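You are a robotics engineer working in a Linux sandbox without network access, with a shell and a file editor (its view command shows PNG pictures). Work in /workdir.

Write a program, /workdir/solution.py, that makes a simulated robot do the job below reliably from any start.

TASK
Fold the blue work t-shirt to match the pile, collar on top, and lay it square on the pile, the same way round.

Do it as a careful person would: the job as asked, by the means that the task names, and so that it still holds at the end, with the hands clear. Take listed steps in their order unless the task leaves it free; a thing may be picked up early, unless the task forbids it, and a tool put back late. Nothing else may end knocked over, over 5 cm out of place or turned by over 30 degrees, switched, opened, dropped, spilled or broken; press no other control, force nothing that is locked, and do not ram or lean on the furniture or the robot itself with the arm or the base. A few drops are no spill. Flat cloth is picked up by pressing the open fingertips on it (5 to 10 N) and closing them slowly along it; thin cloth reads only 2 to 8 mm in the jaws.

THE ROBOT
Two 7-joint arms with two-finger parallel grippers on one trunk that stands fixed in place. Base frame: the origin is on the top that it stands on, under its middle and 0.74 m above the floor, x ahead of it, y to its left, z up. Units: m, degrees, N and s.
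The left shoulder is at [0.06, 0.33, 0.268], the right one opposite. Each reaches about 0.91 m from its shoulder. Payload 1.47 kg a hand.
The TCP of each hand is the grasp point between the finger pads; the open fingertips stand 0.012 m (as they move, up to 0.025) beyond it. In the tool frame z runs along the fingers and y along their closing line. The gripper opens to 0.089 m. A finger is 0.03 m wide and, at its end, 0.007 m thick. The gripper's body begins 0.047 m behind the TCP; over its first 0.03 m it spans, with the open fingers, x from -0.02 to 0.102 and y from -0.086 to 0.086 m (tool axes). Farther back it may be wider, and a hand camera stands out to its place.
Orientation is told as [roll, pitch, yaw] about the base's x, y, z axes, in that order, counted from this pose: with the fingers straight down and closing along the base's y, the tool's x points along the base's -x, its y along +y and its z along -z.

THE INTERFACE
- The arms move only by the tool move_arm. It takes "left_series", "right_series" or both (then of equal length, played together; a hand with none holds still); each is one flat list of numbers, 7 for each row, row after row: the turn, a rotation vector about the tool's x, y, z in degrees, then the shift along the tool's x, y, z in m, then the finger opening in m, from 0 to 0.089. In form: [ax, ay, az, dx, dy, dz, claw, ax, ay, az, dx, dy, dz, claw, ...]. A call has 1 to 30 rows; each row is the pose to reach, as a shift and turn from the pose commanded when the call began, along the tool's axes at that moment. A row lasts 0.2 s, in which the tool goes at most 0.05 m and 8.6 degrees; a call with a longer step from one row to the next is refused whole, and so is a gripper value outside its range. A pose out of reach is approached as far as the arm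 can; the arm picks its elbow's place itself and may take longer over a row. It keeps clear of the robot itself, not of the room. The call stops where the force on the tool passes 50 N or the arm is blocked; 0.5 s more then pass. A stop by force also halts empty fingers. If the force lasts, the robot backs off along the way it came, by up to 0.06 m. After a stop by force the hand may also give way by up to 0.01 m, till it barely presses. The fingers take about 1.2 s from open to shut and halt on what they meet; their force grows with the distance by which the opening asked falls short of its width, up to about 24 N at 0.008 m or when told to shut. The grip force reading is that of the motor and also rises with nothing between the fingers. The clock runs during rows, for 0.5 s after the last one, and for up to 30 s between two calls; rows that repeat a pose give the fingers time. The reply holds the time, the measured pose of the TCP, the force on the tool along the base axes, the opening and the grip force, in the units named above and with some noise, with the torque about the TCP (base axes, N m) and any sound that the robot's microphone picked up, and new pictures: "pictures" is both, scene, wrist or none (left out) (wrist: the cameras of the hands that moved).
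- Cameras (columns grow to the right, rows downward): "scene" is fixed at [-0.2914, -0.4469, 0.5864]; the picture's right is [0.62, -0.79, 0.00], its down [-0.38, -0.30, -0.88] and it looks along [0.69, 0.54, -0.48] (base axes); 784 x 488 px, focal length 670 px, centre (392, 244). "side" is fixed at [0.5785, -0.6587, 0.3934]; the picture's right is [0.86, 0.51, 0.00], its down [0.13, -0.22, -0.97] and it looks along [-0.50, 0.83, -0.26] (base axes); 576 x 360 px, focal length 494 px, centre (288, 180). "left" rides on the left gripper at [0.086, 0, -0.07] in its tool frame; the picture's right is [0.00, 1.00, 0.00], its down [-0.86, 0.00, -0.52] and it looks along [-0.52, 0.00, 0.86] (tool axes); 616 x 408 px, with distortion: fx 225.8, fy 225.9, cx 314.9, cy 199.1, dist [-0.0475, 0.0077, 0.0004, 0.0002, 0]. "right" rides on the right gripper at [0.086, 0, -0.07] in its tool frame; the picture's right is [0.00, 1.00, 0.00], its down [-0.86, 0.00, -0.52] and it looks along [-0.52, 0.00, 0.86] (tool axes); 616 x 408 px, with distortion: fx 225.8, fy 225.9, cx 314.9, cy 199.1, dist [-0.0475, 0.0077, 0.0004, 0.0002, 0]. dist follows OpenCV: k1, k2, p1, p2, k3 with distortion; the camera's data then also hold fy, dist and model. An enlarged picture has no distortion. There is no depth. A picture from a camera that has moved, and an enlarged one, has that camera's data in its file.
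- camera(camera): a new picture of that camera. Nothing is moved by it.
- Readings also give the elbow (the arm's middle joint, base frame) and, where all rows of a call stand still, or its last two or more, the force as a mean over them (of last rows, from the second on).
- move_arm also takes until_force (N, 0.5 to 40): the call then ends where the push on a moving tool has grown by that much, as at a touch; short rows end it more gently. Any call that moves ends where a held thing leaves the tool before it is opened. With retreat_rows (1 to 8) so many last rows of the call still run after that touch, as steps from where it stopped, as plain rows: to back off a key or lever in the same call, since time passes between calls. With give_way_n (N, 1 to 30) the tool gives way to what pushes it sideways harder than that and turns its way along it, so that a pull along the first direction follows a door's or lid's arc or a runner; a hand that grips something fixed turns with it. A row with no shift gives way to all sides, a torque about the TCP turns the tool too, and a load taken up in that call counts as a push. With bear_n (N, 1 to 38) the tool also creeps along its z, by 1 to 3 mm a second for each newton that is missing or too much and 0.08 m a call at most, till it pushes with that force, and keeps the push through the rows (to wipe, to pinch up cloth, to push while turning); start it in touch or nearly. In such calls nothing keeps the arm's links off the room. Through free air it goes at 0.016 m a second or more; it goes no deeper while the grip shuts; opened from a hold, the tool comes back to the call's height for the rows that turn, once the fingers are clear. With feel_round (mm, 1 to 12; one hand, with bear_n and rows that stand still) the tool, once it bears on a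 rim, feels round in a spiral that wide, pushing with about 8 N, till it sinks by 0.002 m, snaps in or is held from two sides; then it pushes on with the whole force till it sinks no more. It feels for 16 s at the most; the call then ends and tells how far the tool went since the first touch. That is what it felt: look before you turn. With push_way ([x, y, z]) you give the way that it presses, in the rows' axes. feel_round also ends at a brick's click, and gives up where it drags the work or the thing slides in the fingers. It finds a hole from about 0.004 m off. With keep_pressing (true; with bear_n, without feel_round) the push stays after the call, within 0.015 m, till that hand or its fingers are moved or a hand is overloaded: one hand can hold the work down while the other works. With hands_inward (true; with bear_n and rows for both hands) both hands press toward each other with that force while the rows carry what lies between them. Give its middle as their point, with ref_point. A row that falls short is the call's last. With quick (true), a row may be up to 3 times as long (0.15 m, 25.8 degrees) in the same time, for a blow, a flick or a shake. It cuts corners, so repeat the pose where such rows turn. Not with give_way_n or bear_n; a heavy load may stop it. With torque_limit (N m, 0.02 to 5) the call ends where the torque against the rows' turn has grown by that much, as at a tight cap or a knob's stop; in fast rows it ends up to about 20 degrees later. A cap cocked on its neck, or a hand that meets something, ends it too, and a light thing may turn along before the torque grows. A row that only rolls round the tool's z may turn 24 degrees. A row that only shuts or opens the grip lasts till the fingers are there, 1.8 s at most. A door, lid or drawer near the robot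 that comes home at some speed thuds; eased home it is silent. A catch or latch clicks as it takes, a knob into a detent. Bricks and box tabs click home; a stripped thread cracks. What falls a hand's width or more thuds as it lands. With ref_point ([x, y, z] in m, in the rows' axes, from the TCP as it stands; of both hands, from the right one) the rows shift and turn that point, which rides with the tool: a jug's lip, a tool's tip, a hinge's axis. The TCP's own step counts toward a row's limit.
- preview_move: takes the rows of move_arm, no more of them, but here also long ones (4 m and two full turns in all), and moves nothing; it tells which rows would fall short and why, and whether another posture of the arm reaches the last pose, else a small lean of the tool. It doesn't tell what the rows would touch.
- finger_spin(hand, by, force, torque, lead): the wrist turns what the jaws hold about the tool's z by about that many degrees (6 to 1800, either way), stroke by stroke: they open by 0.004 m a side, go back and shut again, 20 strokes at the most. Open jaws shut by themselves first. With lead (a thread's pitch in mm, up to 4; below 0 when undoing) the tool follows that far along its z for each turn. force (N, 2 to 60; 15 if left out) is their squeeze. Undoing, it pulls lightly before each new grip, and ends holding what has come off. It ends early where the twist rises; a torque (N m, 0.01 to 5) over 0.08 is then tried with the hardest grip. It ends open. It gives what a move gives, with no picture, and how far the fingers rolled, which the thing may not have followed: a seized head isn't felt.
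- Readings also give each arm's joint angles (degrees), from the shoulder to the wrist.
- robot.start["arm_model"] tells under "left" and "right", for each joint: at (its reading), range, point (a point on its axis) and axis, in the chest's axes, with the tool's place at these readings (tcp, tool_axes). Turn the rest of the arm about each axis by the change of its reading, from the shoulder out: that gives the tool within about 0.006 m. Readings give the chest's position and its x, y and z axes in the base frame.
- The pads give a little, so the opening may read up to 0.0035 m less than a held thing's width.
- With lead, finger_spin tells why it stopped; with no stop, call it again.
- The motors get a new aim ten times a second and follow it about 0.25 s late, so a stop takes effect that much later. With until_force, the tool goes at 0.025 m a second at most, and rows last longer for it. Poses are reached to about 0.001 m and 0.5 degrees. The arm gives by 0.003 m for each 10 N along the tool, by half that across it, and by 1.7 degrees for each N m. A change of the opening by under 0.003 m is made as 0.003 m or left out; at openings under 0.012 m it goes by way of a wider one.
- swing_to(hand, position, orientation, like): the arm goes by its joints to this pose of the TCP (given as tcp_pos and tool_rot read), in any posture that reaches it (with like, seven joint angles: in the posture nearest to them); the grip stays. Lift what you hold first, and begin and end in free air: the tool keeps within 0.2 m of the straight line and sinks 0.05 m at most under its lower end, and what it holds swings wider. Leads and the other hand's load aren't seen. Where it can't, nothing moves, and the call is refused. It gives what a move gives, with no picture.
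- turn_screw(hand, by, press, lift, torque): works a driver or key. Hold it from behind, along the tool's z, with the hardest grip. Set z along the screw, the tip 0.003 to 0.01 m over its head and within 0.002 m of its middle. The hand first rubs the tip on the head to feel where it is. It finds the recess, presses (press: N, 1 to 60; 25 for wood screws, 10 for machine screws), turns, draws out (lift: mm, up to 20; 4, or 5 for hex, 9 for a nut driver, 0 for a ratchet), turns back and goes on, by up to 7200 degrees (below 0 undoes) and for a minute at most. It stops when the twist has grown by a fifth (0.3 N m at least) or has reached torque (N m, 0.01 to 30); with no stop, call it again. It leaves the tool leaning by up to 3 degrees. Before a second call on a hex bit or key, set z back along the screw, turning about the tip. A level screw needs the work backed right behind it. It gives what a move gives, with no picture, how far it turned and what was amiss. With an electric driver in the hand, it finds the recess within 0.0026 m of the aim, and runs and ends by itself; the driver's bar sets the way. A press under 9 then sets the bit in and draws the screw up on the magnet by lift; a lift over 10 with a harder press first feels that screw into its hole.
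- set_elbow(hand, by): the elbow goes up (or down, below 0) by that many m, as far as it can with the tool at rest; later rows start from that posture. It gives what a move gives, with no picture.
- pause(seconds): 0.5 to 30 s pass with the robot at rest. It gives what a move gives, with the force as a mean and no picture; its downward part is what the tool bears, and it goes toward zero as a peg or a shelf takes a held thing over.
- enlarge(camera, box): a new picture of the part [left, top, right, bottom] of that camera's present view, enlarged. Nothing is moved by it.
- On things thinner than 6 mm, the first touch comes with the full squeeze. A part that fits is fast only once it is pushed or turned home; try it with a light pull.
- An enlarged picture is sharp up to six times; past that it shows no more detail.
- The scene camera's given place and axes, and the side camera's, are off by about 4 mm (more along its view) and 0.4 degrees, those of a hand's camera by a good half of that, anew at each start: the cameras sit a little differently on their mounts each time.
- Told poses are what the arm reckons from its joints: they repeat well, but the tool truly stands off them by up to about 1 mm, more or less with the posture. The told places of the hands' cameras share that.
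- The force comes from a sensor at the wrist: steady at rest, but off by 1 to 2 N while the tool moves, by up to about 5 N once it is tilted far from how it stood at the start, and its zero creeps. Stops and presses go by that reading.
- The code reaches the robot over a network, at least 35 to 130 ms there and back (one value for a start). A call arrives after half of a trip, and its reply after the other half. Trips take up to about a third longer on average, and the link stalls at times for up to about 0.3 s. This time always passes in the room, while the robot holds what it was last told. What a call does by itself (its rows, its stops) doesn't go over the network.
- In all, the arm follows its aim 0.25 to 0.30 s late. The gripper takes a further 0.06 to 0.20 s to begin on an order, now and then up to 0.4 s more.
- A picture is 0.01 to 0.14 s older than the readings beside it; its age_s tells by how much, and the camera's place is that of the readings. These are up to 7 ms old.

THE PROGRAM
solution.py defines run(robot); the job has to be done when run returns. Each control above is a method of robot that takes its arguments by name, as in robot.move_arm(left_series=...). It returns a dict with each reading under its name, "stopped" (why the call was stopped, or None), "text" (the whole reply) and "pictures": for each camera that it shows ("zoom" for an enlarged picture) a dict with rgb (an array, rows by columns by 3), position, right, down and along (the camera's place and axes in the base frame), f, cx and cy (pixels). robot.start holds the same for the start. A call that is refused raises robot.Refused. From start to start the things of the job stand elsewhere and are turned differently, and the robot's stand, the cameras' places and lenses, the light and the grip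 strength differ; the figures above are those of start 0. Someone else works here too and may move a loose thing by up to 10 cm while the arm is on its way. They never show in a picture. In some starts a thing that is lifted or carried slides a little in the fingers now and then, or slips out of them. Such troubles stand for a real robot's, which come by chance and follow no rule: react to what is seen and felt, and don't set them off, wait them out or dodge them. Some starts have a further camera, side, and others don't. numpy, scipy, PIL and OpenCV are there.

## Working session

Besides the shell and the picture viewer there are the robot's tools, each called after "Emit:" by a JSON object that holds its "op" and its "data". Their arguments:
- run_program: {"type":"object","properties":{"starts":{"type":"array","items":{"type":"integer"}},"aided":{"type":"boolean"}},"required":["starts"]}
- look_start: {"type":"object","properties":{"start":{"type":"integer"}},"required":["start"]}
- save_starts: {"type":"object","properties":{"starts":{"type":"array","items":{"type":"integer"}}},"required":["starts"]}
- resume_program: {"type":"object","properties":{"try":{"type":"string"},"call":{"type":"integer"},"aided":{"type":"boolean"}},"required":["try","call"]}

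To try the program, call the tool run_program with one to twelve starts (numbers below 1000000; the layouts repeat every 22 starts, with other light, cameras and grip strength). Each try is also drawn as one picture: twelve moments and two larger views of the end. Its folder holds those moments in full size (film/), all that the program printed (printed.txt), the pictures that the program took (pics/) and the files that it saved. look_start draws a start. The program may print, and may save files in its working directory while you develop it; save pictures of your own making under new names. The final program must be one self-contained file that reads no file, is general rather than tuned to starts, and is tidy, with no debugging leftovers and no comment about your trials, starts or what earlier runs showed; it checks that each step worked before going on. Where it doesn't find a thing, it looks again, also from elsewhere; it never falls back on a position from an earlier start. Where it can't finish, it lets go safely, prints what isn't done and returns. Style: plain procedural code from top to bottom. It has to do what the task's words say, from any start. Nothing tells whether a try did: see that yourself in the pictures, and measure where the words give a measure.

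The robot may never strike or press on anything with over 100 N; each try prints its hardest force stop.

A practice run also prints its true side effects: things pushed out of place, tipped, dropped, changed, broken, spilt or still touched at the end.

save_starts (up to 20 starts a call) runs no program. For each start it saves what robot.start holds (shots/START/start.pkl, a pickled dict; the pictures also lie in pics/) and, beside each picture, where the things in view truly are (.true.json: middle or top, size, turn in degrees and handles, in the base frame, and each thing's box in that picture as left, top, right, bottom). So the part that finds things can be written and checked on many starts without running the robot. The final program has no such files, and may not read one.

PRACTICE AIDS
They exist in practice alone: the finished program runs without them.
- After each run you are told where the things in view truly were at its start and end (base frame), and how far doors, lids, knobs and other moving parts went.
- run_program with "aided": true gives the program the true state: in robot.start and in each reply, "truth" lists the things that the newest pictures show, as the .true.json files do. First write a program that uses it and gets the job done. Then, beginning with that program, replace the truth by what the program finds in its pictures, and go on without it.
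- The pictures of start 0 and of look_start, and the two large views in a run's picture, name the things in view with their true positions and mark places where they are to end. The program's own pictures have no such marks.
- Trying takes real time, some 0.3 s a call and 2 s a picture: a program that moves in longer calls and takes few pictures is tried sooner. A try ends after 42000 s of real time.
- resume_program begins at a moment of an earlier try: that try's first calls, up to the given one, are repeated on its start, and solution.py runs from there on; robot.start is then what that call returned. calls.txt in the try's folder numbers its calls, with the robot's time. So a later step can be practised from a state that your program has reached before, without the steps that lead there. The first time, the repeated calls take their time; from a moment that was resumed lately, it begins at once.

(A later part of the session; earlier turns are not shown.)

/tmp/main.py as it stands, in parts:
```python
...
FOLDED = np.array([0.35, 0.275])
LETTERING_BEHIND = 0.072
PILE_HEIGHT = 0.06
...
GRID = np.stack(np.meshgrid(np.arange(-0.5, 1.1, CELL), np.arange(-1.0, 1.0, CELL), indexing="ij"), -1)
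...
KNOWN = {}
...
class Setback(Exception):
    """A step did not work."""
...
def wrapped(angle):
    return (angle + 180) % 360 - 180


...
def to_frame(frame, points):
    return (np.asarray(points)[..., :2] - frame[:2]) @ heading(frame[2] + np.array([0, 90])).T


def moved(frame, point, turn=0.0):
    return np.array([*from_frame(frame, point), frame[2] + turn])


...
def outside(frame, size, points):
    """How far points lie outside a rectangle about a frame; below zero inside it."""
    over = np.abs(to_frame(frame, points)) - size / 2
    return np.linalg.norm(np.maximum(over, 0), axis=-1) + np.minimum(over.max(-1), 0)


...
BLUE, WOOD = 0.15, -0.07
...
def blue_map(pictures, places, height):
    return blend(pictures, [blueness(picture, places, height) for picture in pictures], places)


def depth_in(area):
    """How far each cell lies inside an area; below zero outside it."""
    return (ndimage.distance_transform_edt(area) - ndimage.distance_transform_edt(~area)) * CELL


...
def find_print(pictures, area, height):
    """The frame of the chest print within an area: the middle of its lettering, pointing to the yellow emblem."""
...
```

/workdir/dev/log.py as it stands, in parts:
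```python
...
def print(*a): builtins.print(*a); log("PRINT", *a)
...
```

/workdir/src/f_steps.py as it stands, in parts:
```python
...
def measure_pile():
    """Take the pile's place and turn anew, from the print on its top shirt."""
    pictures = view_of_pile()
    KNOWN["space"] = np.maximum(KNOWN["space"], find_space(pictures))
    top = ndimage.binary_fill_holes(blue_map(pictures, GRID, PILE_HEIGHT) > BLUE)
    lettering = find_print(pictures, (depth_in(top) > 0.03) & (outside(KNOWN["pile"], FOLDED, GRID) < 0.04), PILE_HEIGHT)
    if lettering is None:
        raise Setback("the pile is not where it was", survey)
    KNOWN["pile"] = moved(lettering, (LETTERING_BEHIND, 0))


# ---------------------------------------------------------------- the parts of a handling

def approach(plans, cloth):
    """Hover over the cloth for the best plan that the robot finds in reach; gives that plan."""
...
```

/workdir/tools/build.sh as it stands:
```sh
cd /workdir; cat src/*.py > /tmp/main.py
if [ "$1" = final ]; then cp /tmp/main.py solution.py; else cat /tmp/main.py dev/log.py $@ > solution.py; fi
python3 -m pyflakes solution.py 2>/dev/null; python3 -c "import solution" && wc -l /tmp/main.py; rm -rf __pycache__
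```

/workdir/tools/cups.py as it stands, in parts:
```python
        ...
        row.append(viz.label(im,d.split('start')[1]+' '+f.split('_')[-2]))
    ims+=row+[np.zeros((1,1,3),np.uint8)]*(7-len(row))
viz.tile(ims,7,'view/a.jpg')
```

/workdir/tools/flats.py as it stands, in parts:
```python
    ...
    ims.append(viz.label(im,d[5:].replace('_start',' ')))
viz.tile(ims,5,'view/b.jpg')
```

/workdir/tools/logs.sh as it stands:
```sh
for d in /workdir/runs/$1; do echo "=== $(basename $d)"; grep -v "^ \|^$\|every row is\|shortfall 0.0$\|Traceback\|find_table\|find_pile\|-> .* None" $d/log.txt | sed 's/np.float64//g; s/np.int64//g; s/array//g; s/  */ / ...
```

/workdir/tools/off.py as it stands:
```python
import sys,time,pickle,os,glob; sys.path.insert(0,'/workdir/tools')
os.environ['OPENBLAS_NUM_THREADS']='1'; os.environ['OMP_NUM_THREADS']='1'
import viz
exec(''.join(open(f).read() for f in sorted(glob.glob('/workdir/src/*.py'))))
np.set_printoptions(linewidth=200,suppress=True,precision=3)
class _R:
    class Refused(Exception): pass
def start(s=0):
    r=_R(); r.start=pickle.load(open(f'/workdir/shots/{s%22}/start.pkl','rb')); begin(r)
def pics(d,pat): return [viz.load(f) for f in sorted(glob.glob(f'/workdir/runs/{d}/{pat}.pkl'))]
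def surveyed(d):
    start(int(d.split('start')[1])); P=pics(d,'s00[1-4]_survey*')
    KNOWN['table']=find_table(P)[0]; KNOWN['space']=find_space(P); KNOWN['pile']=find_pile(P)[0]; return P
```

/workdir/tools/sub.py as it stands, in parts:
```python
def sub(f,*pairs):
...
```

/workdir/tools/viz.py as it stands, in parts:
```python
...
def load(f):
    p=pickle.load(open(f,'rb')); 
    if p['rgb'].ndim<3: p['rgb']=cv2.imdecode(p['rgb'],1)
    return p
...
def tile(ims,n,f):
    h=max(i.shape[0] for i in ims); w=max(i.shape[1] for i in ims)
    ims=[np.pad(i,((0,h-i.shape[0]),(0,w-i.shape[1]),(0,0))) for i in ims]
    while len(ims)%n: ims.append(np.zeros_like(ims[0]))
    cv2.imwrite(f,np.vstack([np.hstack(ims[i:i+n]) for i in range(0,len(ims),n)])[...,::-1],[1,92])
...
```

```bash
cd /workdir && cat > /tmp/a.py <<'E'
exec(open('/workdir/tools/off.py').read())
last={}
for f in sorted(glob.glob('runs/031_start34/s*.pkl')):
    p=pickle.load(open(f,'rb'))
    for t in p['truth'] or []:
        if t['name'].startswith('folded'):
            v=(tuple(np.round(t['centre'],3)),t['yaw'])
            if last.get(t['name'])!=v: print(f.split('/')[-1],t['name'],v)
            last[t['name']]=v
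ims=[viz.load(f'runs/031_start34/{n}.pkl')['rgb'] for n in ('s005_survey_rightT','s026_lay_on_pile_rightT','s069_check_pile_rightT','s019_fold_sides_rightT')]
viz.tile(ims,2,'view/a.jpg')
E
python3 /tmp/a.py; sed -n 1,66p runs/031_start34/log.txt | cut -c1-200
```

```text
s008_open_hem_left.pkl folded work t-shirt ((np.float64(0.559), np.float64(-0.438), np.float64(0.049)), 128.0)
s008_open_hem_left.pkl folded work t-shirt ((np.float64(0.544), np.float64(-0.436), np.float64(0.029)), 129.0)
s008_open_hem_left.pkl folded work t-shirt ((np.float64(0.543), np.float64(-0.443), np.float64(0.009)), 126.0)
s009_open_hem_right.pkl folded work t-shirt ((np.float64(0.559), np.float64(-0.438), np.float64(0.049)), 128.0)
s009_open_hem_right.pkl folded work t-shirt ((np.float64(0.544), np.float64(-0.436), np.float64(0.029)), 129.0)
s009_open_hem_right.pkl folded work t-shirt ((np.float64(0.543), np.float64(-0.443), np.float64(0.009)), 126.0)
s014_lay_flat_left.pkl folded work t-shirt ((np.float64(0.559), np.float64(-0.438), np.float64(0.049)), 128.0)
s014_lay_flat_left.pkl folded work t-shirt ((np.float64(0.544), np.float64(-0.436), np.float64(0.029)), 129.0)
s014_lay_flat_left.pkl folded work t-shirt ((np.float64(0.543), np.float64(-0.443), np.float64(0.009)), 126.0)
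s015_lay_flat_right.pkl folded work t-shirt ((np.float64(0.559), np.float64(-0.438), np.float64(0.049)), 128.0)
s015_lay_flat_right.pkl folded work t-shirt ((np.float64(0.544), np.float64(-0.436), np.float64(0.029)), 129.0)
s015_lay_flat_right.pkl folded work t-shirt ((np.float64(0.543), np.float64(-0.443), np.float64(0.009)), 126.0)
s020_fold_sides_left.pkl folded work t-shirt ((np.float64(0.559), np.float64(-0.438), np.float64(0.049)), 128.0)
s020_fold_sides_left.pkl folded work t-shirt ((np.float64(0.544), np.float64(-0.436), np.float64(0.029)), 129.0)
s020_fold_sides_left.pkl folded work t-shirt ((np.float64(0.543), np.float64(-0.443), np.float64(0.009)), 126.0)
s021_fold_sides_right.pkl folded work t-shirt ((np.float64(0.559), np.float64(-0.438), np.float64(0.049)), 128.0)
s021_fold_sides_right.pkl folded work t-shirt ((np.float64(0.544), np.float64(-0.436), np.float64(0.029)), 129.0)
s021_fold_sides_right.pkl folded work t-shirt ((np.float64(0.543), np.float64(-0.443), np.float64(0.009)), 126.0)
s024_fold_sides_z26_scene.pkl folded work t-shirt ((np.float64(0.559), np.float64(-0.438), np.float64(0.049)), 128.0)
s024_fold_sides_z26_scene.pkl folded work t-shirt ((np.float64(0.544), np.float64(-0.436), np.float64(0.029)), 129.0)
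s024_fold_sides_z26_scene.pkl folded work t-shirt ((np.float64(0.543), np.float64(-0.443), np.float64(0.009)), 126.0)
s025_fold_sides_z26_side.pkl folded work t-shirt ((np.float64(0.559), np.float64(-0.438), np.float64(0.049)), 128.0)
s025_fold_sides_z26_side.pkl folded work t-shirt ((np.float64(0.544), np.float64(-0.436), np.float64(0.029)), 129.0)
s025_fold_sides_z26_side.pkl folded work t-shirt ((np.float64(0.543), np.float64(-0.443), np.float64(0.009)), 126.0)
s031_lay_on_pile_z42_scene.pkl folded work t-shirt ((np.float64(0.559), np.float64(-0.438), np.float64(0.049)), 128.0)
s031_lay_on_pile_z42_scene.pkl folded work t-shirt ((np.float64(0.544), np.float64(-0.436), np.float64(0.029)), 129.0)
s032_lay_on_pile_z42_side.pkl folded work t-shirt ((np.float64(0.559), np.float64(-0.438), np.float64(0.049)), 128.0)
s032_lay_on_pile_z42_side.pkl folded work t-shirt ((np.float64(0.544), np.float64(-0.436), np.float64(0.029)), 129.0)
s033_lay_on_pile_c0hang_left.pkl folded work t-shirt ((np.float64(0.559), np.float64(-0.438), np.float64(0.049)), 128.0)
s033_lay_on_pile_c0hang_left.pkl folded work t-shirt ((np.float64(0.544), np.float64(-0.436), np.float64(0.029)), 129.0)
s034_lay_on_pile_c0hang_right.pkl folded work t-shirt ((np.float64(0.559), np.float64(-0.438), np.float64(0.049)), 128.0)
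s034_lay_on_pile_c0hang_right.pkl folded work t-shirt ((np.float64(0.544), np.float64(-0.436), np.float64(0.029)), 129.0)
s035_lay_on_pile_c0hang_scene.pkl folded work t-shirt ((np.float64(0.559), np.float64(-0.438), np.float64(0.049)), 128.0)
s035_lay_on_pile_c0hang_scene.pkl folded work t-shirt ((np.float64(0.544), np.float64(-0.436), np.float64(0.029)), 129.0)
s036_lay_on_pile_c0hang_side.pkl folded work t-shirt ((np.float64(0.559), np.float64(-0.438), np.float64(0.049)), 128.0)
s036_lay_on_pile_c0hang_side.pkl folded work t-shirt ((np.float64(0.544), np.float64(-0.436), np.float64(0.029)), 129.0)
s037_lay_on_pile_c0laid_left.pkl folded work t-shirt ((np.float64(0.559), np.float64(-0.438), np.float64(0.049)), 128.0)
s037_lay_on_pile_c0laid_left.pkl folded work t-shirt ((np.float64(0.544), np.float64(-0.436), np.float64(0.029)), 129.0)
s037_lay_on_pile_c0laid_left.pkl folded work t-shirt ((np.float64(0.543), np.float64(-0.443), np.float64(0.009)), 126.0)
s038_lay_on_pile_c0laid_right.pkl folded work t-shirt ((np.float64(0.559), np.float64(-0.438), np.float64(0.049)), 128.0)
s038_lay_on_pile_c0laid_right.pkl folded work t-shirt ((np.float64(0.544), np.float64(-0.436), np.float64(0.029)), 129.0)
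s038_lay_on_pile_c0laid_right.pkl folded work t-shirt ((np.float64(0.543), np.float64(-0.443), np.float64(0.009)), 126.0)
s039_lay_on_pile_c1hang_left.pkl folded work t-shirt ((np.float64(0.559), np.float64(-0.438), np.float64(0.049)), 128.0)
s039_lay_on_pile_c1hang_left.pkl folded work t-shirt ((np.float64(0.544), np.float64(-0.436), np.float64(0.029)), 129.0)
s040_lay_on_pile_c1hang_right.pkl folded work t-shirt ((np.float64(0.559), np.float64(-0.438), np.float64(0.049)), 128.0)
s040_lay_on_pile_c1hang_right.pkl folded work t-shirt ((np.float64(0.544), np.float64(-0.436), np.float64(0.029)), 129.0)
s041_lay_on_pile_c1hang_scene.pkl folded work t-shirt ((np.float64(0.559), np.float64(-0.438), np.float64(0.049)), 128.0)
s041_lay_on_pile_c1hang_scene.pkl folded work t-shirt ((np.float64(0.544), np.float64(-0.436), np.float64(0.029)), 129.0)
s042_lay_on_pile_c1hang_side.pkl folded work t-shirt ((np.float64(0.559), np.float64(-0.438), np.float64(0.049)), 128.0)
s042_lay_on_pile_c1hang_side.pkl folded work t-shirt ((np.float64(0.544), np.float64(-0.436), np.float64(0.029)), 129.0)
s043_lay_on_pile_c1laid_left.pkl folded work t-shirt ((np.float64(0.559), np.float64(-0.438), np.float64(0.049)), 128.0)
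s043_lay_on_pile_c1laid_left.pkl folded work t-shirt ((np.float64(0.544), np.float64(-0.436), np.float64(0.029)), 129.0)
s043_lay_on_pile_c1laid_left.pkl folded work t-shirt ((np.float64(0.543), np.float64(-0.443), np.float64(0.009)), 126.0)
s044_lay_on_pile_c1laid_right.pkl folded work t-shirt ((np.float64(0.559), np.float64(-0.438), np.float64(0.049)), 128.0)
s044_lay_on_pile_c1laid_right.pkl folded work t-shirt ((np.float64(0.544), np.float64(-0.436), np.float64(0.029)), 129.0)
s044_lay_on_pile_c1laid_right.pkl folded work t-shirt ((np.float64(0.543), np.float64(-0.443), np.float64(0.009)), 126.0)
s045_lay_on_pile_c2hang_left.pkl folded work t-shirt ((np.float64(0.559), np.float64(-0.438), np.float64(0.049)), 128.0)
s045_lay_on_pile_c2hang_left.pkl folded work t-shirt ((np.float64(0.544), np.float64(-0.436), np.float64(0.029)), 129.0)
s046_lay_on_pile_c2hang_right.pkl folded work t-shirt ((np.float64(0.559), np.float64(-0.438), np.float64(0.049)), 128.0)
s046_lay_on_pile_c2hang_right.pkl folded work t-shirt ((np.float64(0.544), np.float64(-0.436), np.float64(0.029)), 129.0)
s047_lay_on_pile_c2hang_scene.pkl folded work t-shirt ((np.float64(0.559), np.float64(-0.438), np.float64(0.049)), 128.0)
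s047_lay_on_pile_c2hang_scene.pkl folded work t-shirt ((np.float64(0.544), np.float64(-0.436), np.float64(0.029)), 129.0)
s048_lay_on_pile_c2hang_side.pkl folded work t-shirt ((np.float64(0.559), np.float64(-0.438), np.float64(0.049)), 128.0)
s048_lay_on_pile_c2hang_side.pkl folded work t-shirt ((np.float64(0.544), np.float64(-0.436), np.float64(0.029)), 129.0)
s049_lay_on_pile_c2laid_left.pkl folded work t-shirt ((np.float64(0.559), np.float64(-0.438), np.float64(0.049)), 128.0)
s049_lay_on_pile_c2laid_left.pkl folded work t-shirt ((np.float64(0.544), np.float64(-0.436), np.float64(0.029)), 129.0)
s049_lay_on_pile_c2laid_left.pkl folded work t-shirt ((np.float64(0.543), np.float64(-0.443), np.float64(0.009)), 126.0)
s050_lay_on_pile_c2laid_right.pkl folded work t-shirt ((np.float64(0.559), np.float64(-0.438), np.float64(0.049)), 128.0)
s050_lay_on_pile_c2laid_right.pkl folded work t-shirt ((np.float64(0.544), np.float64(-0.436), np.float64(0.029)), 129.0)
s050_lay_on_pile_c2laid_right.pkl folded work t-shirt ((np.float64(0.543), np.float64(-0.443), np.float64(0.009)), 126.0)
s051_lay_on_pile_c3hang_left.pkl folded work t-shirt ((np.float64(0.559), np.float64(-0.438), np.float64(0.049)), 128.0)
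s051_lay_on_pile_c3hang_left.pkl folded work t-shirt ((np.float64(0.544), np.float64(-0.436), np.float64(0.029)), 129.0)
s052_lay_on_pile_c3hang_right.pkl folded work t-shirt ((np.float64(0.559), np.float64(-0.438), np.float64(0.049)), 128.0)
s052_lay_on_pile_c3hang_right.pkl folded work t-shirt ((np.float64(0.544), np.float64(-0.436), np.float64(0.029)), 129.0)
s053_lay_on_pile_c3hang_scene.pkl folded work t-shirt ((np.float64(0.559), np.float64(-0.438), np.float64(0.049)), 128.0)
s053_lay_on_pile_c3hang_scene.pkl folded work t-shirt ((np.float64(0.544), np.float64(-0.436), np.float64(0.029)), 129.0)
s054_lay_on_pile_c3hang_side.pkl folded work t-shirt ((np.float64(0.559), np.float64(-0.438), np.float64(0.049)), 128.0)
s054_lay_on_pile_c3hang_side.pkl folded work t-shirt ((np.float64(0.544), np.float64(-0.436), np.float64(0.029)), 129.0)
s055_lay_on_pile_c3laid_left.pkl folded work t-shirt ((np.float64(0.559), np.float64(-0.438), np.float64(0.049)), 128.0)
s055_lay_on_pile_c3laid_left.pkl folded work t-shirt ((np.float64(0.544), np.float64(-0.436), np.float64(0.029)), 129.0)
s055_lay_on_pile_c3laid_left.pkl folded work t-shirt ((np.float64(0.543), np.float64(-0.443), np.float64(0.009)), 126.0)
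s056_lay_on_pile_c3laid_right.pkl folded work t-shirt ((np.float64(0.559), np.float64(-0.438), np.float64(0.049)), 128.0)
s056_lay_on_pile_c3laid_right.pkl folded work t-shirt ((np.float64(0.544), np.float64(-0.436), np.float64(0.029)), 129.0)
s056_lay_on_pile_c3laid_right.pkl folded work t-shirt ((np.float64(0.543), np.float64(-0.443), np.float64(0.009)), 126.0)
s057_lay_on_pile_c4hang_left.pkl folded work t-shirt ((np.float64(0.559), np.float64(-0.438), np.float64(0.049)), 128.0)
s057_lay_on_pile_c4hang_left.pkl folded work t-shirt ((np.float64(0.544), np.float64(-0.436), np.float64(0.029)), 129.0)
s058_lay_on_pile_c4hang_right.pkl folded work t-shirt ((np.float64(0.559), np.float64(-0.438), np.float64(0.049)), 128.0)
s058_lay_on_pile_c4hang_right.pkl folded work t-shirt ((np.float64(0.544), np.float64(-0.436), np.float64(0.029)), 129.0)
s059_lay_on_pile_c4hang_scene.pkl folded work t-shirt ((np.float64(0.559), np.float64(-0.438), np.float64(0.049)), 128.0)
s059_lay_on_pile_c4hang_scene.pkl folded work t-shirt ((np.float64(0.544), np.float64(-0.436), np.float64(0.029)), 129.0)
s060_lay_on_pile_c4hang_side.pkl folded work t-shirt ((np.float64(0.559), np.float64(-0.438), np.float64(0.049)), 128.0)
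s060_lay_on_pile_c4hang_side.pkl folded work t-shirt ((np.float64(0.544), np.float64(-0.436), np.float64(0.029)), 129.0)
s061_lay_on_pile_c4laid_left.pkl folded work t-shirt ((np.float64(0.559), np.float64(-0.438), np.float64(0.049)), 128.0)
s061_lay_on_pile_c4laid_left.pkl folded work t-shirt ((np.float64(0.544), np.float64(-0.436), np.float64(0.029)), 129.0)
s061_lay_on_pile_c4laid_left.pkl folded work t-shirt ((np.float64(0.543), np.float64(-0.443), np.float64(0.009)), 126.0)
s062_lay_on_pile_c4laid_right.pkl folded work t-shirt ((np.float64(0.559), np.float64(-0.438), np.float64(0.049)), 128.0)
s062_lay_on_pile_c4laid_right.pkl folded work t-shirt ((np.float64(0.544), np.float64(-0.436), np.float64(0.029)), 129.0)
s062_lay_on_pile_c4laid_right.pkl folded work t-shirt ((np.float64(0.543), np.float64(-0.443), np.float64(0.009)), 126.0)
s063_lay_on_pile_c5hang_left.pkl folded work t-shirt ((np.float64(0.559), np.float64(-0.438), np.float64(0.049)), 128.0)
s063_lay_on_pile_c5hang_left.pkl folded work t-shirt ((np.float64(0.544), np.float64(-0.436), np.float64(0.029)), 129.0)
s064_lay_on_pile_c5hang_right.pkl folded work t-shirt ((np.float64(0.559), np.float64(-0.438), np.float64(0.049)), 128.0)
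s064_lay_on_pile_c5hang_right.pkl folded work t-shirt ((np.float64(0.544), np.float64(-0.436), np.float64(0.029)), 129.0)
s065_lay_on_pile_c5hang_scene.pkl folded work t-shirt ((np.float64(0.559), np.float64(-0.438), np.float64(0.049)), 128.0)
s065_lay_on_pile_c5hang_scene.pkl folded work t-shirt ((np.float64(0.544), np.float64(-0.436), np.float64(0.029)), 129.0)
s066_lay_on_pile_c5hang_side.pkl folded work t-shirt ((np.float64(0.559), np.float64(-0.438), np.float64(0.049)), 128.0)
s066_lay_on_pile_c5hang_side.pkl folded work t-shirt ((np.float64(0.544), np.float64(-0.436), np.float64(0.029)), 129.0)
s067_lay_on_pile_c5laid_left.pkl folded work t-shirt ((np.float64(0.559), np.float64(-0.438), np.float64(0.049)), 128.0)
s067_lay_on_pile_c5laid_left.pkl folded work t-shirt ((np.float64(0.544), np.float64(-0.436), np.float64(0.029)), 129.0)
s067_lay_on_pile_c5laid_left.pkl folded work t-shirt ((np.float64(0.543), np.float64(-0.443), np.float64(0.009)), 126.0)
s068_lay_on_pile_c5laid_right.pkl folded work t-shirt ((np.float64(0.559), np.float64(-0.438), np.float64(0.049)), 128.0)
s068_lay_on_pile_c5laid_right.pkl folded work t-shirt ((np.float64(0.544), np.float64(-0.436), np.float64(0.029)), 129.0)
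s068_lay_on_pile_c5laid_right.pkl folded work t-shirt ((np.float64(0.543), np.float64(-0.443), np.float64(0.009)), 126.0)
[0 0] == survey () wall 0
[8 11]   find_table (array([  0.302,  -0.173, 134.5  ]), np.float64(0.7215080286327161))
[8 11]   find_pile (array([   0.56 ,   -0.434, -140.5  ]), np.float32(0.93586063))
[11 21]  at [0.382 0.24  0.525] [ 0.505 -0.423  0.489] err [0.    0.001] dq [1. 1.] w [88.9 88.9] F [1. 1.]
[12 21]   find_print [   0.615   -0.396 -142.135]
[12 21]    -> survey None
[12 21] == open_hem () wall 26
[13 25]  at [0.38  0.24  0.525] [ 0.38  -0.24   0.524] err [0.    0.001] dq [0. 1.] w [88.9 88.9] F [0. 0.]
[17 28]   just_inside [[ 0.021  0.169] [ 0.496 -0.144]]
[17 28]  plans 9 20.5s [22, 22, 25, 25] price 10 40.0 [ 0.117  0.123  0.439 -0.26 ]
[20 62]  at [0.017 0.171 0.126] [ 0.497 -0.143  0.128] err [0.002 0.001] dq [7. 4.] w [88.9 88.9] F [1. 0.]
[21 62]   !! preview_move every row is in reach 
[21 62]   shortfall 0.0
[24 64]  at [0.019 0.173 0.008] [ 0.495 -0.144  0.008] err [0.001 0.001] dq [12.  1.] w [45.2 45.2] F [1. 1.]
[25 69]  pinched [0.019 0.172 0.007] [ 0.497 -0.143  0.004] [5.3 3.4]
[26 70]  at [0.043 0.156 0.127] [ 0.509 -0.177  0.126] err [0.002 0.004] dq [8. 1.] w [4.9 3.4] F [1. 1.]
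[27 74]  at [0.265 0.273 0.559] [ 0.624 -0.14   0.557] err [0.001 0.003] dq [6. 1.] w [4.9 3.4] F [1. 1.]
[28 78]  taut 0.552 -> 0.652 lean [21. 36.] w [4.9 3.4] dF [0.4 0.8]
[31 81]  at [0.068 0.128 0.21 ] [ 0.427 -0.307  0.21 ] err [0.001 0.002] dq [2. 0.] w [4.9 3.4] F [1. 1.]
[32 83]  at [0.115 0.127 0.08 ] [ 0.435 -0.261  0.08 ] err [0.001 0.001] dq [3. 0.] w [4.9 3.4] F [1. 0.]
[34 86]  at [0.114 0.125 0.176] [ 0.439 -0.261  0.179] err [0.    0.001] dq [3. 0.] w [35.  34.6] F [1. 1.]
[34 86]    -> open_hem None
[34 86] == lay_flat () wall 433
[35 91]  at [0.381 0.237 0.527] [ 0.379 -0.239  0.525] err [0.003 0.001] dq [2. 0.] w [88.9 88.9] F [0. 0.]
[39 95]   corners_toward [[ 0.249  0.221] [ 0.574 -0.096]]
[39 95]  plans 8 14.3s [16, 19, 21, 23] price 3 40.0 [ 0.294  0.22   0.566 -0.104]
[42 122]  at [0.252 0.181 0.126] [ 0.535 -0.094  0.13 ] err [0.001 0.001] dq [1. 4.] w [88.9 88.9] F [1. 0.]
[43 122]   !! preview_move every row is in reach 
[43 122]   shortfall 0.0
[46 125]  at [0.249 0.182 0.009] [ 0.534 -0.097  0.008] err [0.001 0.001] dq [3. 1.] w [50.2 50.2] F [1. 1.]
[47 133]  pinched [0.251 0.181 0.002] [ 0.535 -0.095  0.003] [3.  4.2]
[48 134]  at [0.237 0.175 0.137] [ 0.521 -0.108  0.135] err [0.003 0.005] dq [3. 2.] w [3.  4.2] F [1. 1.]
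[49 139]  at [ 0.052 -0.013  0.695] [ 0.311 -0.305  0.695] err [0.002 0.002] dq [3. 1.] w [3.  4.2] F [1. 1.]
[50 142]   stop stopped in row 13 (right hand): the force on the tool change
[50 142]  taut 0.391 -> 0.423 lean [38. 30.] w [3.  4.2] dF [2.2 2.7]
[53 145]  at [0.234 0.171 0.391] [ 0.505 -0.153  0.39 ] err [0.002 0.003] dq [2. 1.] w [3.  4.2] F [3. 3.]
[54 149]  at [0.296 0.22  0.015] [ 0.564 -0.102  0.016] err [0.001 0.003] dq [2. 0.] w [3.  4.2] F [2. 1.]
[56 152]  at [0.3   0.219 0.111] [ 0.564 -0.1    0.113] err [0.001 0.001] dq [1. 1.] w [35.3 35.3] F [0. 0.]
[56 152]    -> lay_flat None
[56 152] == fold_sides () wall 862
[57 156]  at [0.382 0.24  0.524] [ 0.38  -0.24   0.525] err [0.002 0.001] dq [1. 1.] w [88.9 88.9] F [0. 0.]
[61 163]   corners_toward [[ 0.299  0.259] [ 0.601 -0.08 ]]
[61 163]   find_shoulder (array([  0.169,  -0.186, 221.656]), np.float64(0.0015258152259179764))
[61 163]   creases 0.0044447979372635536
[61 163]   find_shoulder (array([  0.172,  -0.189, 221.656]), np.float64(0.0010957225497832915))
[61 163]   creases 0.003395928001660624
[61 163]  plans 24 26.3s [37, 41, 41, 42] price 20 125.0 [ 0.22   0.277  0.558 -0.206]
[64 204]  at [ 0.502 -0.053  0.13 ] [ 0.291 -0.247  0.128] err [0.002 0.002] dq [1. 1.] w [88.9 88.9] F [1. 0.]
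[65 204]   !! preview_move every row is in reach 
[65 204]   shortfall 0.0
[68 206]  at [ 0.501 -0.051  0.008] [ 0.29  -0.247  0.008] err [0.001 0.001] dq [0. 2.] w [59.7 60. ] F [1. 0.]
[69 211]  pinched [ 0.503 -0.053  0.002] [ 0.292 -0.246  0.003] [4.2 6.5]
[70 213]  at [ 0.496 -0.029  0.125] [ 0.288 -0.252  0.126] err [0.006 0.004] dq [1. 2.] w [3.4 6.1] F [0. 0.]
[71 218]  at [0.21  0.236 0.513] [ 0.52  -0.201  0.511] err [0.002 0.001] dq [1. 3.] w [3.4 6.1] F [1. 1.]
[72 222]  taut 0.528 -> 0.587 lean [15. 20.] w [3.4 5.7] dF [2.3 2.3]
[75 226]  at [0.007 0.133 0.262] [ 0.345 -0.347  0.262] err [0.001 0.001] dq [13.  1.] w [3.4 5.3] F [2. 2.]
[78 230]  at [0.22  0.277 0.019] [ 0.554 -0.202  0.019] err [0.001 0.001] dq [14.  1.] w [3.4 5.3] F [1. 1.]
[80 233]  at [0.223 0.276 0.112] [ 0.556 -0.2    0.116] err [0.001 0.001] dq [10.  1.] w [35.  35.3] F [1. 1.]
[80 233]    -> fold_sides None
[80 233] == lay_on_pile () wall 1345
[81 238]  at [0.38  0.24  0.525] [ 0.38  -0.239  0.525] err [0.    0.001] dq [1. 1.] w [88.9 88.9] F [1. 1.]
[84 247]  at [0.382 0.239 0.525] [ 0.503 -0.429  0.489] err [0.001 0.001] dq [2. 2.] w [88.9 88.9] F [1. 1.]
[85 247]   find_print [   0.597   -0.373 -141.69 ]
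[86 251]  at [0.38  0.24  0.525] [ 0.38  -0.239  0.525] err [0.    0.001] dq [0. 1.] w [88.9 88.9] F [1. 0.]
[90 254]   find_print [  0.343  -0.102 -55.198]
[90 254]  plans 2 44.4s [9, 9, 12, 12] price 0 38.30950922334449 [ 0.612 -0.263  0.708 -0.384]
```

View /workdir/view/a.jpg

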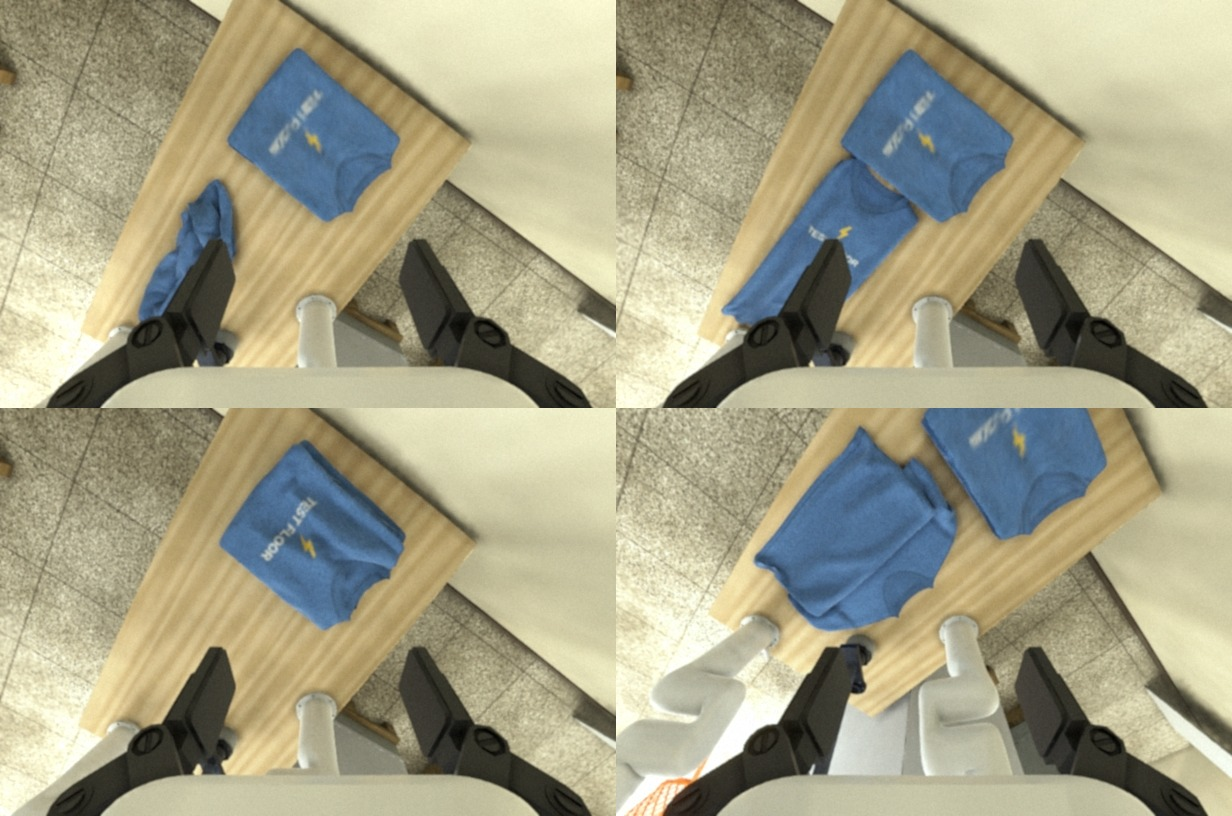

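```bash
cd /workdir && cat > /tmp/e.py <<'E'
exec(open('/workdir/tools/sub.py').read())
sub('src/f_steps.py',('    lettering = find_print(pictures, (depth_in(top) > 0.03)','    KNOWN["pile"] = moved(lettering, (LETTERING_BEHIND, 0))\n'),'''XXX''')
E
cat tools/sub.py
```

```text
def sub(f,*pairs):
    f=f if '/' in f else 'src/'+f
    s=open(f).read()
    for a,b in zip(pairs[::2],pairs[1::2]):
        if isinstance(a,tuple): i=s.index(a[0]); j=s.index(a[1],i) if a[1] else len(s); s=s[:i]+b+s[j:]
        else:
            assert a in s,(f,a); s=s.replace(a,b)
    open(f,'w').write(s)
```

```bash
cd /workdir && cat > /tmp/e.py <<'E'
exec(open('/workdir/tools/sub.py').read())
sub('f_steps.py',('    top = ndimage.binary_fill_holes(blue_map','\n\n# ---------------------------------------------------------------- the parts'),'''    inner = depth_in(ndimage.binary_fill_holes(blue_map(pictures, GRID, PILE_HEIGHT) > BLUE)) > 0.03
    for _ in range(3):
        lettering = find_print(pictures, inner & (outside(KNOWN["pile"], FOLDED, GRID) < -0.015), PILE_HEIGHT)
        if lettering is None:
            raise Setback("the pile is not where it was", survey)
        KNOWN["pile"] = moved(lettering, (LETTERING_BEHIND, 0))
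''')
sub('tools/cups.py','(7-len(row))','(10-len(row))','viz.tile(ims,7,','viz.tile(ims,5,')
E
python3 /tmp/e.py; cat > /tmp/a.py <<'E'
exec(open('/workdir/tools/off.py').read())
for d in sorted(glob.glob('runs/031*')+glob.glob('runs/029*')):
    fs=sorted(glob.glob(d+'/s*.pkl')); P=[pickle.load(open(f,'rb')) for f in fs[:25]]
    t=max([t for p in P for t in p['truth'] or [] if t['name'].startswith('folded')],key=lambda t:t['centre'][2]); F=np.array([*t['centre'][:2],t['yaw']+90])
    p=viz.load([f for f in fs if 'lay_on_pile' in f][0]); KNOWN.update(p['known']); KNOWN['space']=0; find_space=lambda p:0; view_of_pile=lambda:[p]
    out=[]
    for off in (0,0),(0,.07),(.07,0),(-.07,0):
        KNOWN['pile']=moved(p['known']['pile'],off)
        try: measure_pile(); out+=[to_frame(F,KNOWN['pile']),round(wrapped(KNOWN['pile'][2]-F[2]),1)]
        except Setback as e: out+=['lost']
    print(d,*out)
E
python3 /tmp/a.py; bash tools/build.sh dev/x_cup.py
```

```text
runs/029_start103 [ 0.001 -0.005] -0.7 [ 0.001 -0.005] -0.7 [ 0.001 -0.005] -0.7 [ 0.001 -0.005] -0.7
runs/029_start105 [-0.001  0.001] -0.7 [-0.001  0.001] -0.7 [-0.001  0.001] -0.7 [-0.001  0.001] -0.7
runs/029_start51 [0.003 0.003] -0.3 [0.003 0.003] -0.3 [0.003 0.003] -0.3 [0.003 0.003] -0.3
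1114 /tmp/main.pyTraceback (most recent call last):
  File "/tmp/a.py", line 5, in <module>
    p=viz.load([f for f in fs if 'lay_on_pile' in f][0]); KNOWN.update(p['known']); KNOWN['space']=0; find_space=lambda p:0; view_of_pile=lambda:[p]
               ~~~~~~~~~~~~~~~~~~~~~~~~~~~~~~~~~~~~~^^^
IndexError: list index out of range
```

```bash
cd /workdir && sed -i "s/+glob.glob('runs\/029\*')//" /tmp/a.py && python3 /tmp/a.py
```

```text
runs/031_start34 [0.001 0.002] -0.3 [0.001 0.002] -0.3 [0.001 0.002] -0.3 [0.001 0.002] -0.3
runs/031_start36 [-0.003 -0.001] -0.1 [-0.003 -0.001] -0.1 [-0.003 -0.001] -0.1 [-0.003 -0.001] -0.1
runs/031_start41 [ 0.003 -0.003] -0.1 [ 0.003 -0.003] -0.1 [ 0.003 -0.003] -0.1 [ 0.003 -0.003] -0.1
runs/031_start42 [0.002 0.001] 0.4 [0.002 0.001] 0.4 [0.002 0.001] 0.4 [0.002 0.001] 0.4
runs/031_start74 [-0.003  0.   ] -0.6 [-0.003  0.   ] -0.6 [-0.003  0.   ] -0.6 [-0.003  0.   ] -0.6
runs/031_start76 [-0.004  0.001] -0.6 [-0.004  0.001] -0.6 [-0.004  0.001] -0.6 [-0.004  0.001] -0.6
```

Emit:
{"op": "run_program", "data": {"starts": [89,115,134,94,91,62], "aided": true}}

```text
start 89: the program ran to its end; ended at 445 s after 193 calls; force stops 0; side effects: none; picture: runs/032_start89/film.png
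truly, at the start (base frame, m): blue work t-shirt middle [0.218, 0.029, 0.022], its own corners (two of the hem, then the upper outer ends) [[0.403, -0.119, 0.002], [0.044, 0.171, 0.002], [-0.056, 0.157, 0.02], [0.461, -0.167, 0.009]], the middle of its top edge [0.208, 0.021, 0.047], 28% lying open; folded work t-shirt middle [0.596, -0.427, 0.049], turned 127.0 degrees; folded work t-shirt middle [0.58, -0.424, 0.029], turned 129.0 degrees; folded work t-shirt middle [0.58, -0.432, 0.009], turned 126.0 degrees
truly, at the end (base frame, m): blue work t-shirt middle [0.61, -0.41, 0.074], its own corners (two of the hem, then the upper outer ends) [[0.513, -0.553, 0.063], [0.429, -0.442, 0.063], [0.524, -0.454, 0.08], [0.571, -0.499, 0.079]], the middle of its top edge [0.474, -0.52, 0.06], 26% lying open

start 115: the program ran to its end; ended at 434 s after 191 calls; force stops 0; side effects: none; picture: runs/032_start115/film.png
truly, at the start (base frame, m): blue work t-shirt middle [0.28, 0.023, 0.019], its own corners (two of the hem, then the upper outer ends) [[0.471, -0.121, 0.002], [0.089, 0.144, 0.002], [0.005, 0.136, 0.01], [0.536, -0.15, 0.01]], the middle of its top edge [0.206, -0.06, 0.002], 31% lying open; folded work t-shirt middle [0.547, -0.457, 0.049], turned 142.0 degrees; folded work t-shirt middle [0.542, -0.464, 0.029], turned 143.0 degrees; folded work t-shirt middle [0.544, -0.473, 0.009], turned 141.0 degrees
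truly, at the end (base frame, m): blue work t-shirt middle [0.546, -0.44, 0.074], its own corners (two of the hem, then the upper outer ends) [[0.51, -0.588, 0.077], [0.382, -0.509, 0.069], [0.456, -0.495, 0.076], [0.512, -0.51, 0.072]], the middle of its top edge [0.441, -0.582, 0.061], 29% lying open

start 134: the program ran to its end; ended at 422 s after 196 calls; force stops 0; side effects: none; picture: runs/032_start134/film.png
truly, at the start (base frame, m): blue work t-shirt middle [0.234, -0.007, 0.019], its own corners (two of the hem, then the upper outer ends) [[0.213, 0.228, 0.002], [0.253, -0.237, 0.002], [0.309, -0.301, 0.017], [0.197, 0.288, 0.016]], the middle of its top edge [0.345, -0.014, 0.011], 30% lying open
truly, at the end (base frame, m): blue work t-shirt middle [0.211, 0.575, 0.075], its own corners (two of the hem, then the upper outer ends) [[0.341, 0.6, 0.06], [0.345, 0.532, 0.063], [0.315, 0.515, 0.08], [0.282, 0.595, 0.087]], the middle of its top edge [0.401, 0.548, 0.061], 28% lying open
Setback in survey: the table or the pile is not to be seen

start 94: the program ran to its end; ended at 415 s after 184 calls; force stops 0; side effects: none; picture: runs/032_start94/film.png
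truly, at the start (base frame, m): blue work t-shirt middle [0.207, -0.007, 0.019], its own corners (two of the hem, then the upper outer ends) [[0.198, -0.244, 0.002], [0.221, 0.219, 0.001], [0.162, 0.295, 0.017], [0.202, -0.311, 0.015]], the middle of its top edge [0.122, 0.013, 0.03], 30% lying open
truly, at the end (base frame, m): blue work t-shirt middle [0.21, -0.577, 0.074], its own corners (two of the hem, then the upper outer ends) [[0.05, -0.6, 0.063], [0.069, -0.481, 0.064], [0.113, -0.528, 0.076], [0.151, -0.565, 0.071]], the middle of its top edge [0.03, -0.575, 0.06], 28% lying open

start 91: the program ran to its end; ended at 358 s after 148 calls; force stops 0; side effects: none; picture: runs/032_start91/film.png
truly, at the start (base frame, m): blue work t-shirt middle [0.293, 0.327, 0.019], its own corners (two of the hem, then the upper outer ends) [[0.279, 0.09, 0.002], [0.301, 0.55, 0.002], [0.243, 0.627, 0.018], [0.28, 0.023, 0.012]], the middle of its top edge [0.209, 0.361, 0.034], 30% lying open; folded work t-shirt middle [0.362, -0.247, 0.049], turned 95.0 degrees; folded work t-shirt middle [0.353, -0.249, 0.029], turned 96.0 degrees; folded work t-shirt middle [0.347, -0.253, 0.009], turned 93.0 degrees
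truly, at the end (base frame, m): blue work t-shirt middle [0.381, -0.259, 0.075], its own corners (two of the hem, then the upper outer ends) [[0.243, -0.382, 0.066], [0.277, -0.238, 0.062], [0.308, -0.239, 0.066], [0.275, -0.27, 0.072]], the middle of its top edge [0.196, -0.269, 0.061], 29% lying open
Not done: the shirt does not lie square on the pile; it hangs over by 0.026 m, and its print is 0.006 m and 2 degrees off.

start 62: the program ran to its end; ended at 432 s after 191 calls; force stops 0; side effects: none; picture: runs/032_start62/film.png
truly, at the start (base frame, m): blue work t-shirt middle [0.189, 0.013, 0.02], its own corners (two of the hem, then the upper outer ends) [[0.353, -0.155, 0.002], [0.022, 0.168, 0.002], [-0.076, 0.173, 0.013], [0.418, -0.188, 0.017]], the middle of its top edge [0.171, 0.004, 0.042], 28% lying open
truly, at the end (base frame, m): blue work t-shirt middle [0.588, -0.435, 0.075], its own corners (two of the hem, then the upper outer ends) [[0.491, -0.56, 0.063], [0.43, -0.484, 0.063], [0.494, -0.483, 0.085], [0.541, -0.484, 0.08]], the middle of its top edge [0.452, -0.547, 0.06], 27% lying open
```

```bash
cd /workdir; bash tools/logs.sh '032*' xxxx | grep -E 'start|!!.*short|PRINT|STOP|CUP [0-9]|END' | cut -c1-190; grep -E 'find_(pile|table)' runs/032_start134/log.txt; grep 'CUP rows' runs/032_start89/log.txt; python3 tools/cups.py 032_start89,032_start115,032_start62 1
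```

```text
=== 032_start115
[104 310] CUP 0 {'cup': -22} cost 21 clash .0 short .000 twist [-21, -22] touch [.15 .15] out [-19. -3.] [84. 44.]
[112 322] CUP 1 {} cost 20 clash .0 short .000 twist [1, -10] touch [.15 .148] out [-18. -4.] [85. 44.]
[120 334] CUP 2 {'far': 1} cost 18 clash .0 short .000 twist [2, -14] touch [.16 .158] out [-18. -2.] [88. 45.]
[128 346] CUP 3 {'swing': 1} cost 29 clash .0 short .000 twist [1, -9] touch [.15 .149] out [-18. -4.] [85. 43.]
[136 356] CUP 4 {'cup': -22, 'swing': 1} cost 24 clash .0 short .000 twist [-21, -23] touch [.15 .15] out [-18. -1.] [82. 42.]
[144 367] CUP 5 {'cup': -22, 'lean': 20} cost 86 clash .0 short .000 twist [-21, -23] touch [.15 .15] out [-13. 21.] [78. 46.]
[152 379] CUP 6 {'cup': -22, 'lean': -20} cost 32 clash .0 short .000 twist [-21, -23] touch [.148 .15 ] out [-16. -17.] [75. 41.]
[160 391] CUP 7 {'cup': -22, 'dip': .015} cost 21 clash .0 short .000 twist [-21, -23] touch [.15 .15] out [-19. -2.] [76. 41.]
[168 402] CUP 8 {'cup': -22, 'far': 1} cost 19 clash .0 short .000 twist [-21, -25] touch [.16 .159] out [-18. 1.] [80. 42.]
[191 434] END wall 3462
=== 032_start134
[12 17] PRINT Setback in survey: the table or the pile is not to be seen
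[116 308] CUP 0 {'cup': -22} cost 50 clash .0 short .000 twist [-22, -20] touch [.178 .178] out [-5. 8.] [73. 39.]
[124 320] CUP 1 {} cost 48 clash .0 short .000 twist [0, -2] touch [.178 .178] out [-10. 8.] [75. 39.]
[132 331] CUP 2 {'far': 1} cost 42 clash .0 short .000 twist [0, -3] touch [.215 .214] out [-12. 8.] [88. 39.]
[140 344] CUP 3 {'swing': 1} cost 151 clash .0 short .000 twist [0, -1] touch [.15 .15] out [-7. 8.] [72. 39.]
[148 355] CUP 4 {'cup': -22, 'swing': 1} cost 110 clash .0 short .000 twist [-22, -22] touch [.15 .15] out [-3. 8.] [68. 39.]
[156 365] CUP 5 {'cup': -22, 'lean': 20} cost 157 clash .0 short .000 twist [-22, -21] touch [.178 .178] out [18. 15.] [74. 39.]
[164 377] CUP 6 {'cup': -22, 'lean': -20} cost 147 clash 125.8 short .000 twist [-19, -21] touch [.178 .178] out [-8. -4.] [74. 43.]
[165 377] CUP 7 {'cup': -22, 'dip': .015} cost 50 clash .0 short .000 twist [-22, -21] touch [.178 .178] out [7. 8.] [73. 39.]
[173 388] CUP 8 {'cup': -22, 'far': 1} cost 54 clash .0 short .000 twist [-22, -17] touch [.215 .213] out [1. 8.] [80. 39.]
[196 422] END wall 3384
=== 032_start62
[104 299] CUP 0 {'cup': -22} cost 21 clash .0 short .000 twist [-12, -21] touch [.178 .178] out [-9. -1.] [70. 45.]
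[112 311] CUP 1 {} cost 11 clash .0 short .000 twist [0, -5] touch [.178 .178] out [-3. 2.] [72. 45.]
[120 322] CUP 2 {'far': 1} cost 7 clash .0 short .000 twist [1, -5] touch [.215 .215] out [1. 2.] [88. 45.]
[128 335] CUP 3 {'swing': 1} cost 116 clash .0 short .000 twist [0, -2] touch [.15 .15] out [-2. 2.] [75. 45.]
[136 347] CUP 4 {'cup': -22, 'swing': 1} cost 89 clash .0 short .000 twist [-15, -22] touch [.15 .15] out [-11. -1.] [66. 45.]
[144 358] CUP 5 {'cup': -22, 'lean': 20} cost 98 clash .0 short .000 twist [-2, -22] touch [.177 .178] out [ 5. 14.] [70. 44.]
[152 370] CUP 6 {'cup': -22, 'lean': -20} cost 62 clash .0 short .000 twist [-13, -22] touch [.176 .178] out [-11. -20.] [71. 63.]
[160 381] CUP 7 {'cup': -22, 'dip': .015} cost 23 clash .0 short .000 twist [-12, -22] touch [.178 .178] out [-11. .] [71. 50.]
[168 393] CUP 8 {'cup': -22, 'far': 1} cost 24 clash .0 short .000 twist [-10, -22] touch [.214 .215] out [-8. -1.] [80. 45.]
[191 432] END wall 3370
=== 032_start89
[106 314] CUP 0 {'cup': -22} cost 19 clash .0 short .000 twist [-14, -22] touch [.178 .178] out [-9. -2.] [66. 47.]
[114 326] CUP 1 {} cost 9 clash .0 short .000 twist [0, -3] touch [.178 .178] out [-1. 2.] [68. 47.]
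[122 337] CUP 2 {'far': 1} cost 6 clash .0 short .000 twist [0, -6] touch [.215 .215] out [2. 3.] [80. 47.]
[130 350] CUP 3 {'swing': 1} cost 106 clash .0 short .000 twist [0, -1] touch [.15 .15] out [-. 2.] [68. 47.]
[138 361] CUP 4 {'cup': -22, 'swing': 1} cost 85 clash .0 short .000 twist [-16, -22] touch [.15 .15] out [-10. -2.] [64. 47.]
[146 373] CUP 5 {'cup': -22, 'lean': 20} cost 93 clash .0 short .000 twist [-6, -22] touch [.178 .178] out [ 7. 14.] [66. 45.]
[154 385] CUP 6 {'cup': -22, 'lean': -20} cost 47 clash .0 short .000 twist [-17, -22] touch [.176 .178] out [-14. -19.] [67. 65.]
[162 396] CUP 7 {'cup': -22, 'dip': .015} cost 17 clash .0 short .000 twist [-14, -22] touch [.178 .178] out [-11. 2.] [67. 52.]
[170 408] CUP 8 {'cup': -22, 'far': 1} cost 19 clash .0 short .000 twist [-12, -22] touch [.215 .215] out [-7. -1.] [72. 47.]
[193 445] END wall 3596
=== 032_start91
[100 295] CUP 0 {'cup': -22} cost 23 clash 2.5 short .000 twist [-17, -22] touch [.178 .178] out [-18. 10.] [24. 16.]
[101 295] CUP 1 {} cost 8 clash .0 short .000 twist [1, 0] touch [.178 .178] out [-5. 8.] [27. 20.]
[109 307] CUP 2 {'far': 1} cost 5 clash .0 short .000 twist [1, 0] touch [.19 .19] out [-3. 8.] [26. 20.]
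[117 319] CUP 3 {'swing': 1} cost 18 clash .0 short .000 twist [0, 0] touch [.15 .15] out [3. 9.] [27. 17.]
[125 331] CUP 4 {'cup': -22, 'swing': 1} cost 80 clash 8.7 short .000 twist [-21, -22] touch [.15 .15] out [-21. 12.] [25. 13.]
[126 331] CUP 5 {'cup': -22, 'lean': 20} cost 159 clash 9.2 short .000 twist [-19, -22] touch [.178 .178] out [13. 24.] [24. 17.]
[127 331] CUP 6 {'cup': -22, 'lean': -20} cost 86 clash 4.6 short .000 twist [-16, -22] touch [.177 .178] out [-4. -1.] [24. 18.]
[128 331] CUP 7 {'cup': -22, 'dip': .015} cost 91 clash 1.6 short .000 twist [-17, -22] touch [.178 .178] out [-17. 10.] [25. 17.]
[129 331] CUP 8 {'cup': -22, 'far': 1} cost 82 clash 3.5 short .000 twist [-17, -22] touch [.19 .19] out [-16. 10.] [23. 18.]
[148 357] PRINT Not done: the shirt does not lie square on the pile; it hangs over by .026 m, and its print is .006 m and 2 degrees off.
[148 357] END wall 2623
=== 032_start94
[104 296] CUP 0 {'cup': -22} cost 17 clash .0 short .000 twist [-21, -22] touch [.178 .178] out [13. 2.] [47. 44.]
[112 308] CUP 1 {} cost 35 clash .5 short .000 twist [0, -1] touch [.178 .178] out [14. .] [46. 43.]
[120 320] CUP 2 {'far': 1} cost 13 clash .0 short .000 twist [0, -4] touch [.215 .214] out [14. 1.] [44. 41.]
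[128 333] CUP 3 {'swing': 1} cost 116 clash .0 short .000 twist [0, 0] touch [.15 .15] out [14. .] [45. 43.]
[136 345] CUP 4 {'cup': -22, 'swing': 1} cost 85 clash .0 short .000 twist [-22, -22] touch [.15 .15] out [14. 1.] [46. 43.]
[144 355] CUP 5 {'cup': -22, 'lean': 20} cost 74 clash .0 short .000 twist [-17, -22] touch [.177 .178] out [17. 14.] [46. 43.]
[152 366] CUP 6 {'cup': -22, 'lean': -20} cost 137 clash 31.8 short .000 twist [-9, -22] touch [.176 .178] out [ -1. -23.] [46. 45.]
[153 366] CUP 7 {'cup': -22, 'dip': .015} cost 15 clash .0 short .000 twist [-22, -22] touch [.178 .178] out [18. 2.] [46. 43.]
[161 378] CUP 8 {'cup': -22, 'far': 1} cost 30 clash .0 short .000 twist [-22, -22] touch [.215 .215] out [17. 6.] [46. 42.]
[184 414] END wall 3068
[8 11]   find_table (array([ 0.265,  0.185, 90.   ]), np.float64(0.5801937479721873))
[8 11]   find_pile (array([ 0.234,  0.567, -4.5  ]), np.float32(0.8065591))
[12 17]   find_table (array([ 0.265,  0.185, 90.   ]), np.float64(0.6102252659044768))
[12 17]   find_pile (array([ 0.235,  0.57 , -3.5  ]), np.float32(0.8068684))
[20 27]   find_table (array([ 0.265,  0.185, 90.   ]), np.float64(0.5739365251440751))
[20 27]   find_pile (array([ 0.234,  0.567, -4.5  ]), np.float32(0.9105746))
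[110 322]  CUP rows 22.0 took 5.2
[118 333]  CUP rows 22.0 took 5.1
[126 346]  CUP rows 23.0 took 6.0
[134 358]  CUP rows 15.0 took 4.5
[142 369]  CUP rows 15.0 took 4.5
[150 381]  CUP rows 22.0 took 5.2
[158 393]  CUP rows 22.0 took 5.1
[166 405]  CUP rows 22.0 took 5.1
[174 417]  CUP rows 23.0 took 5.4
```

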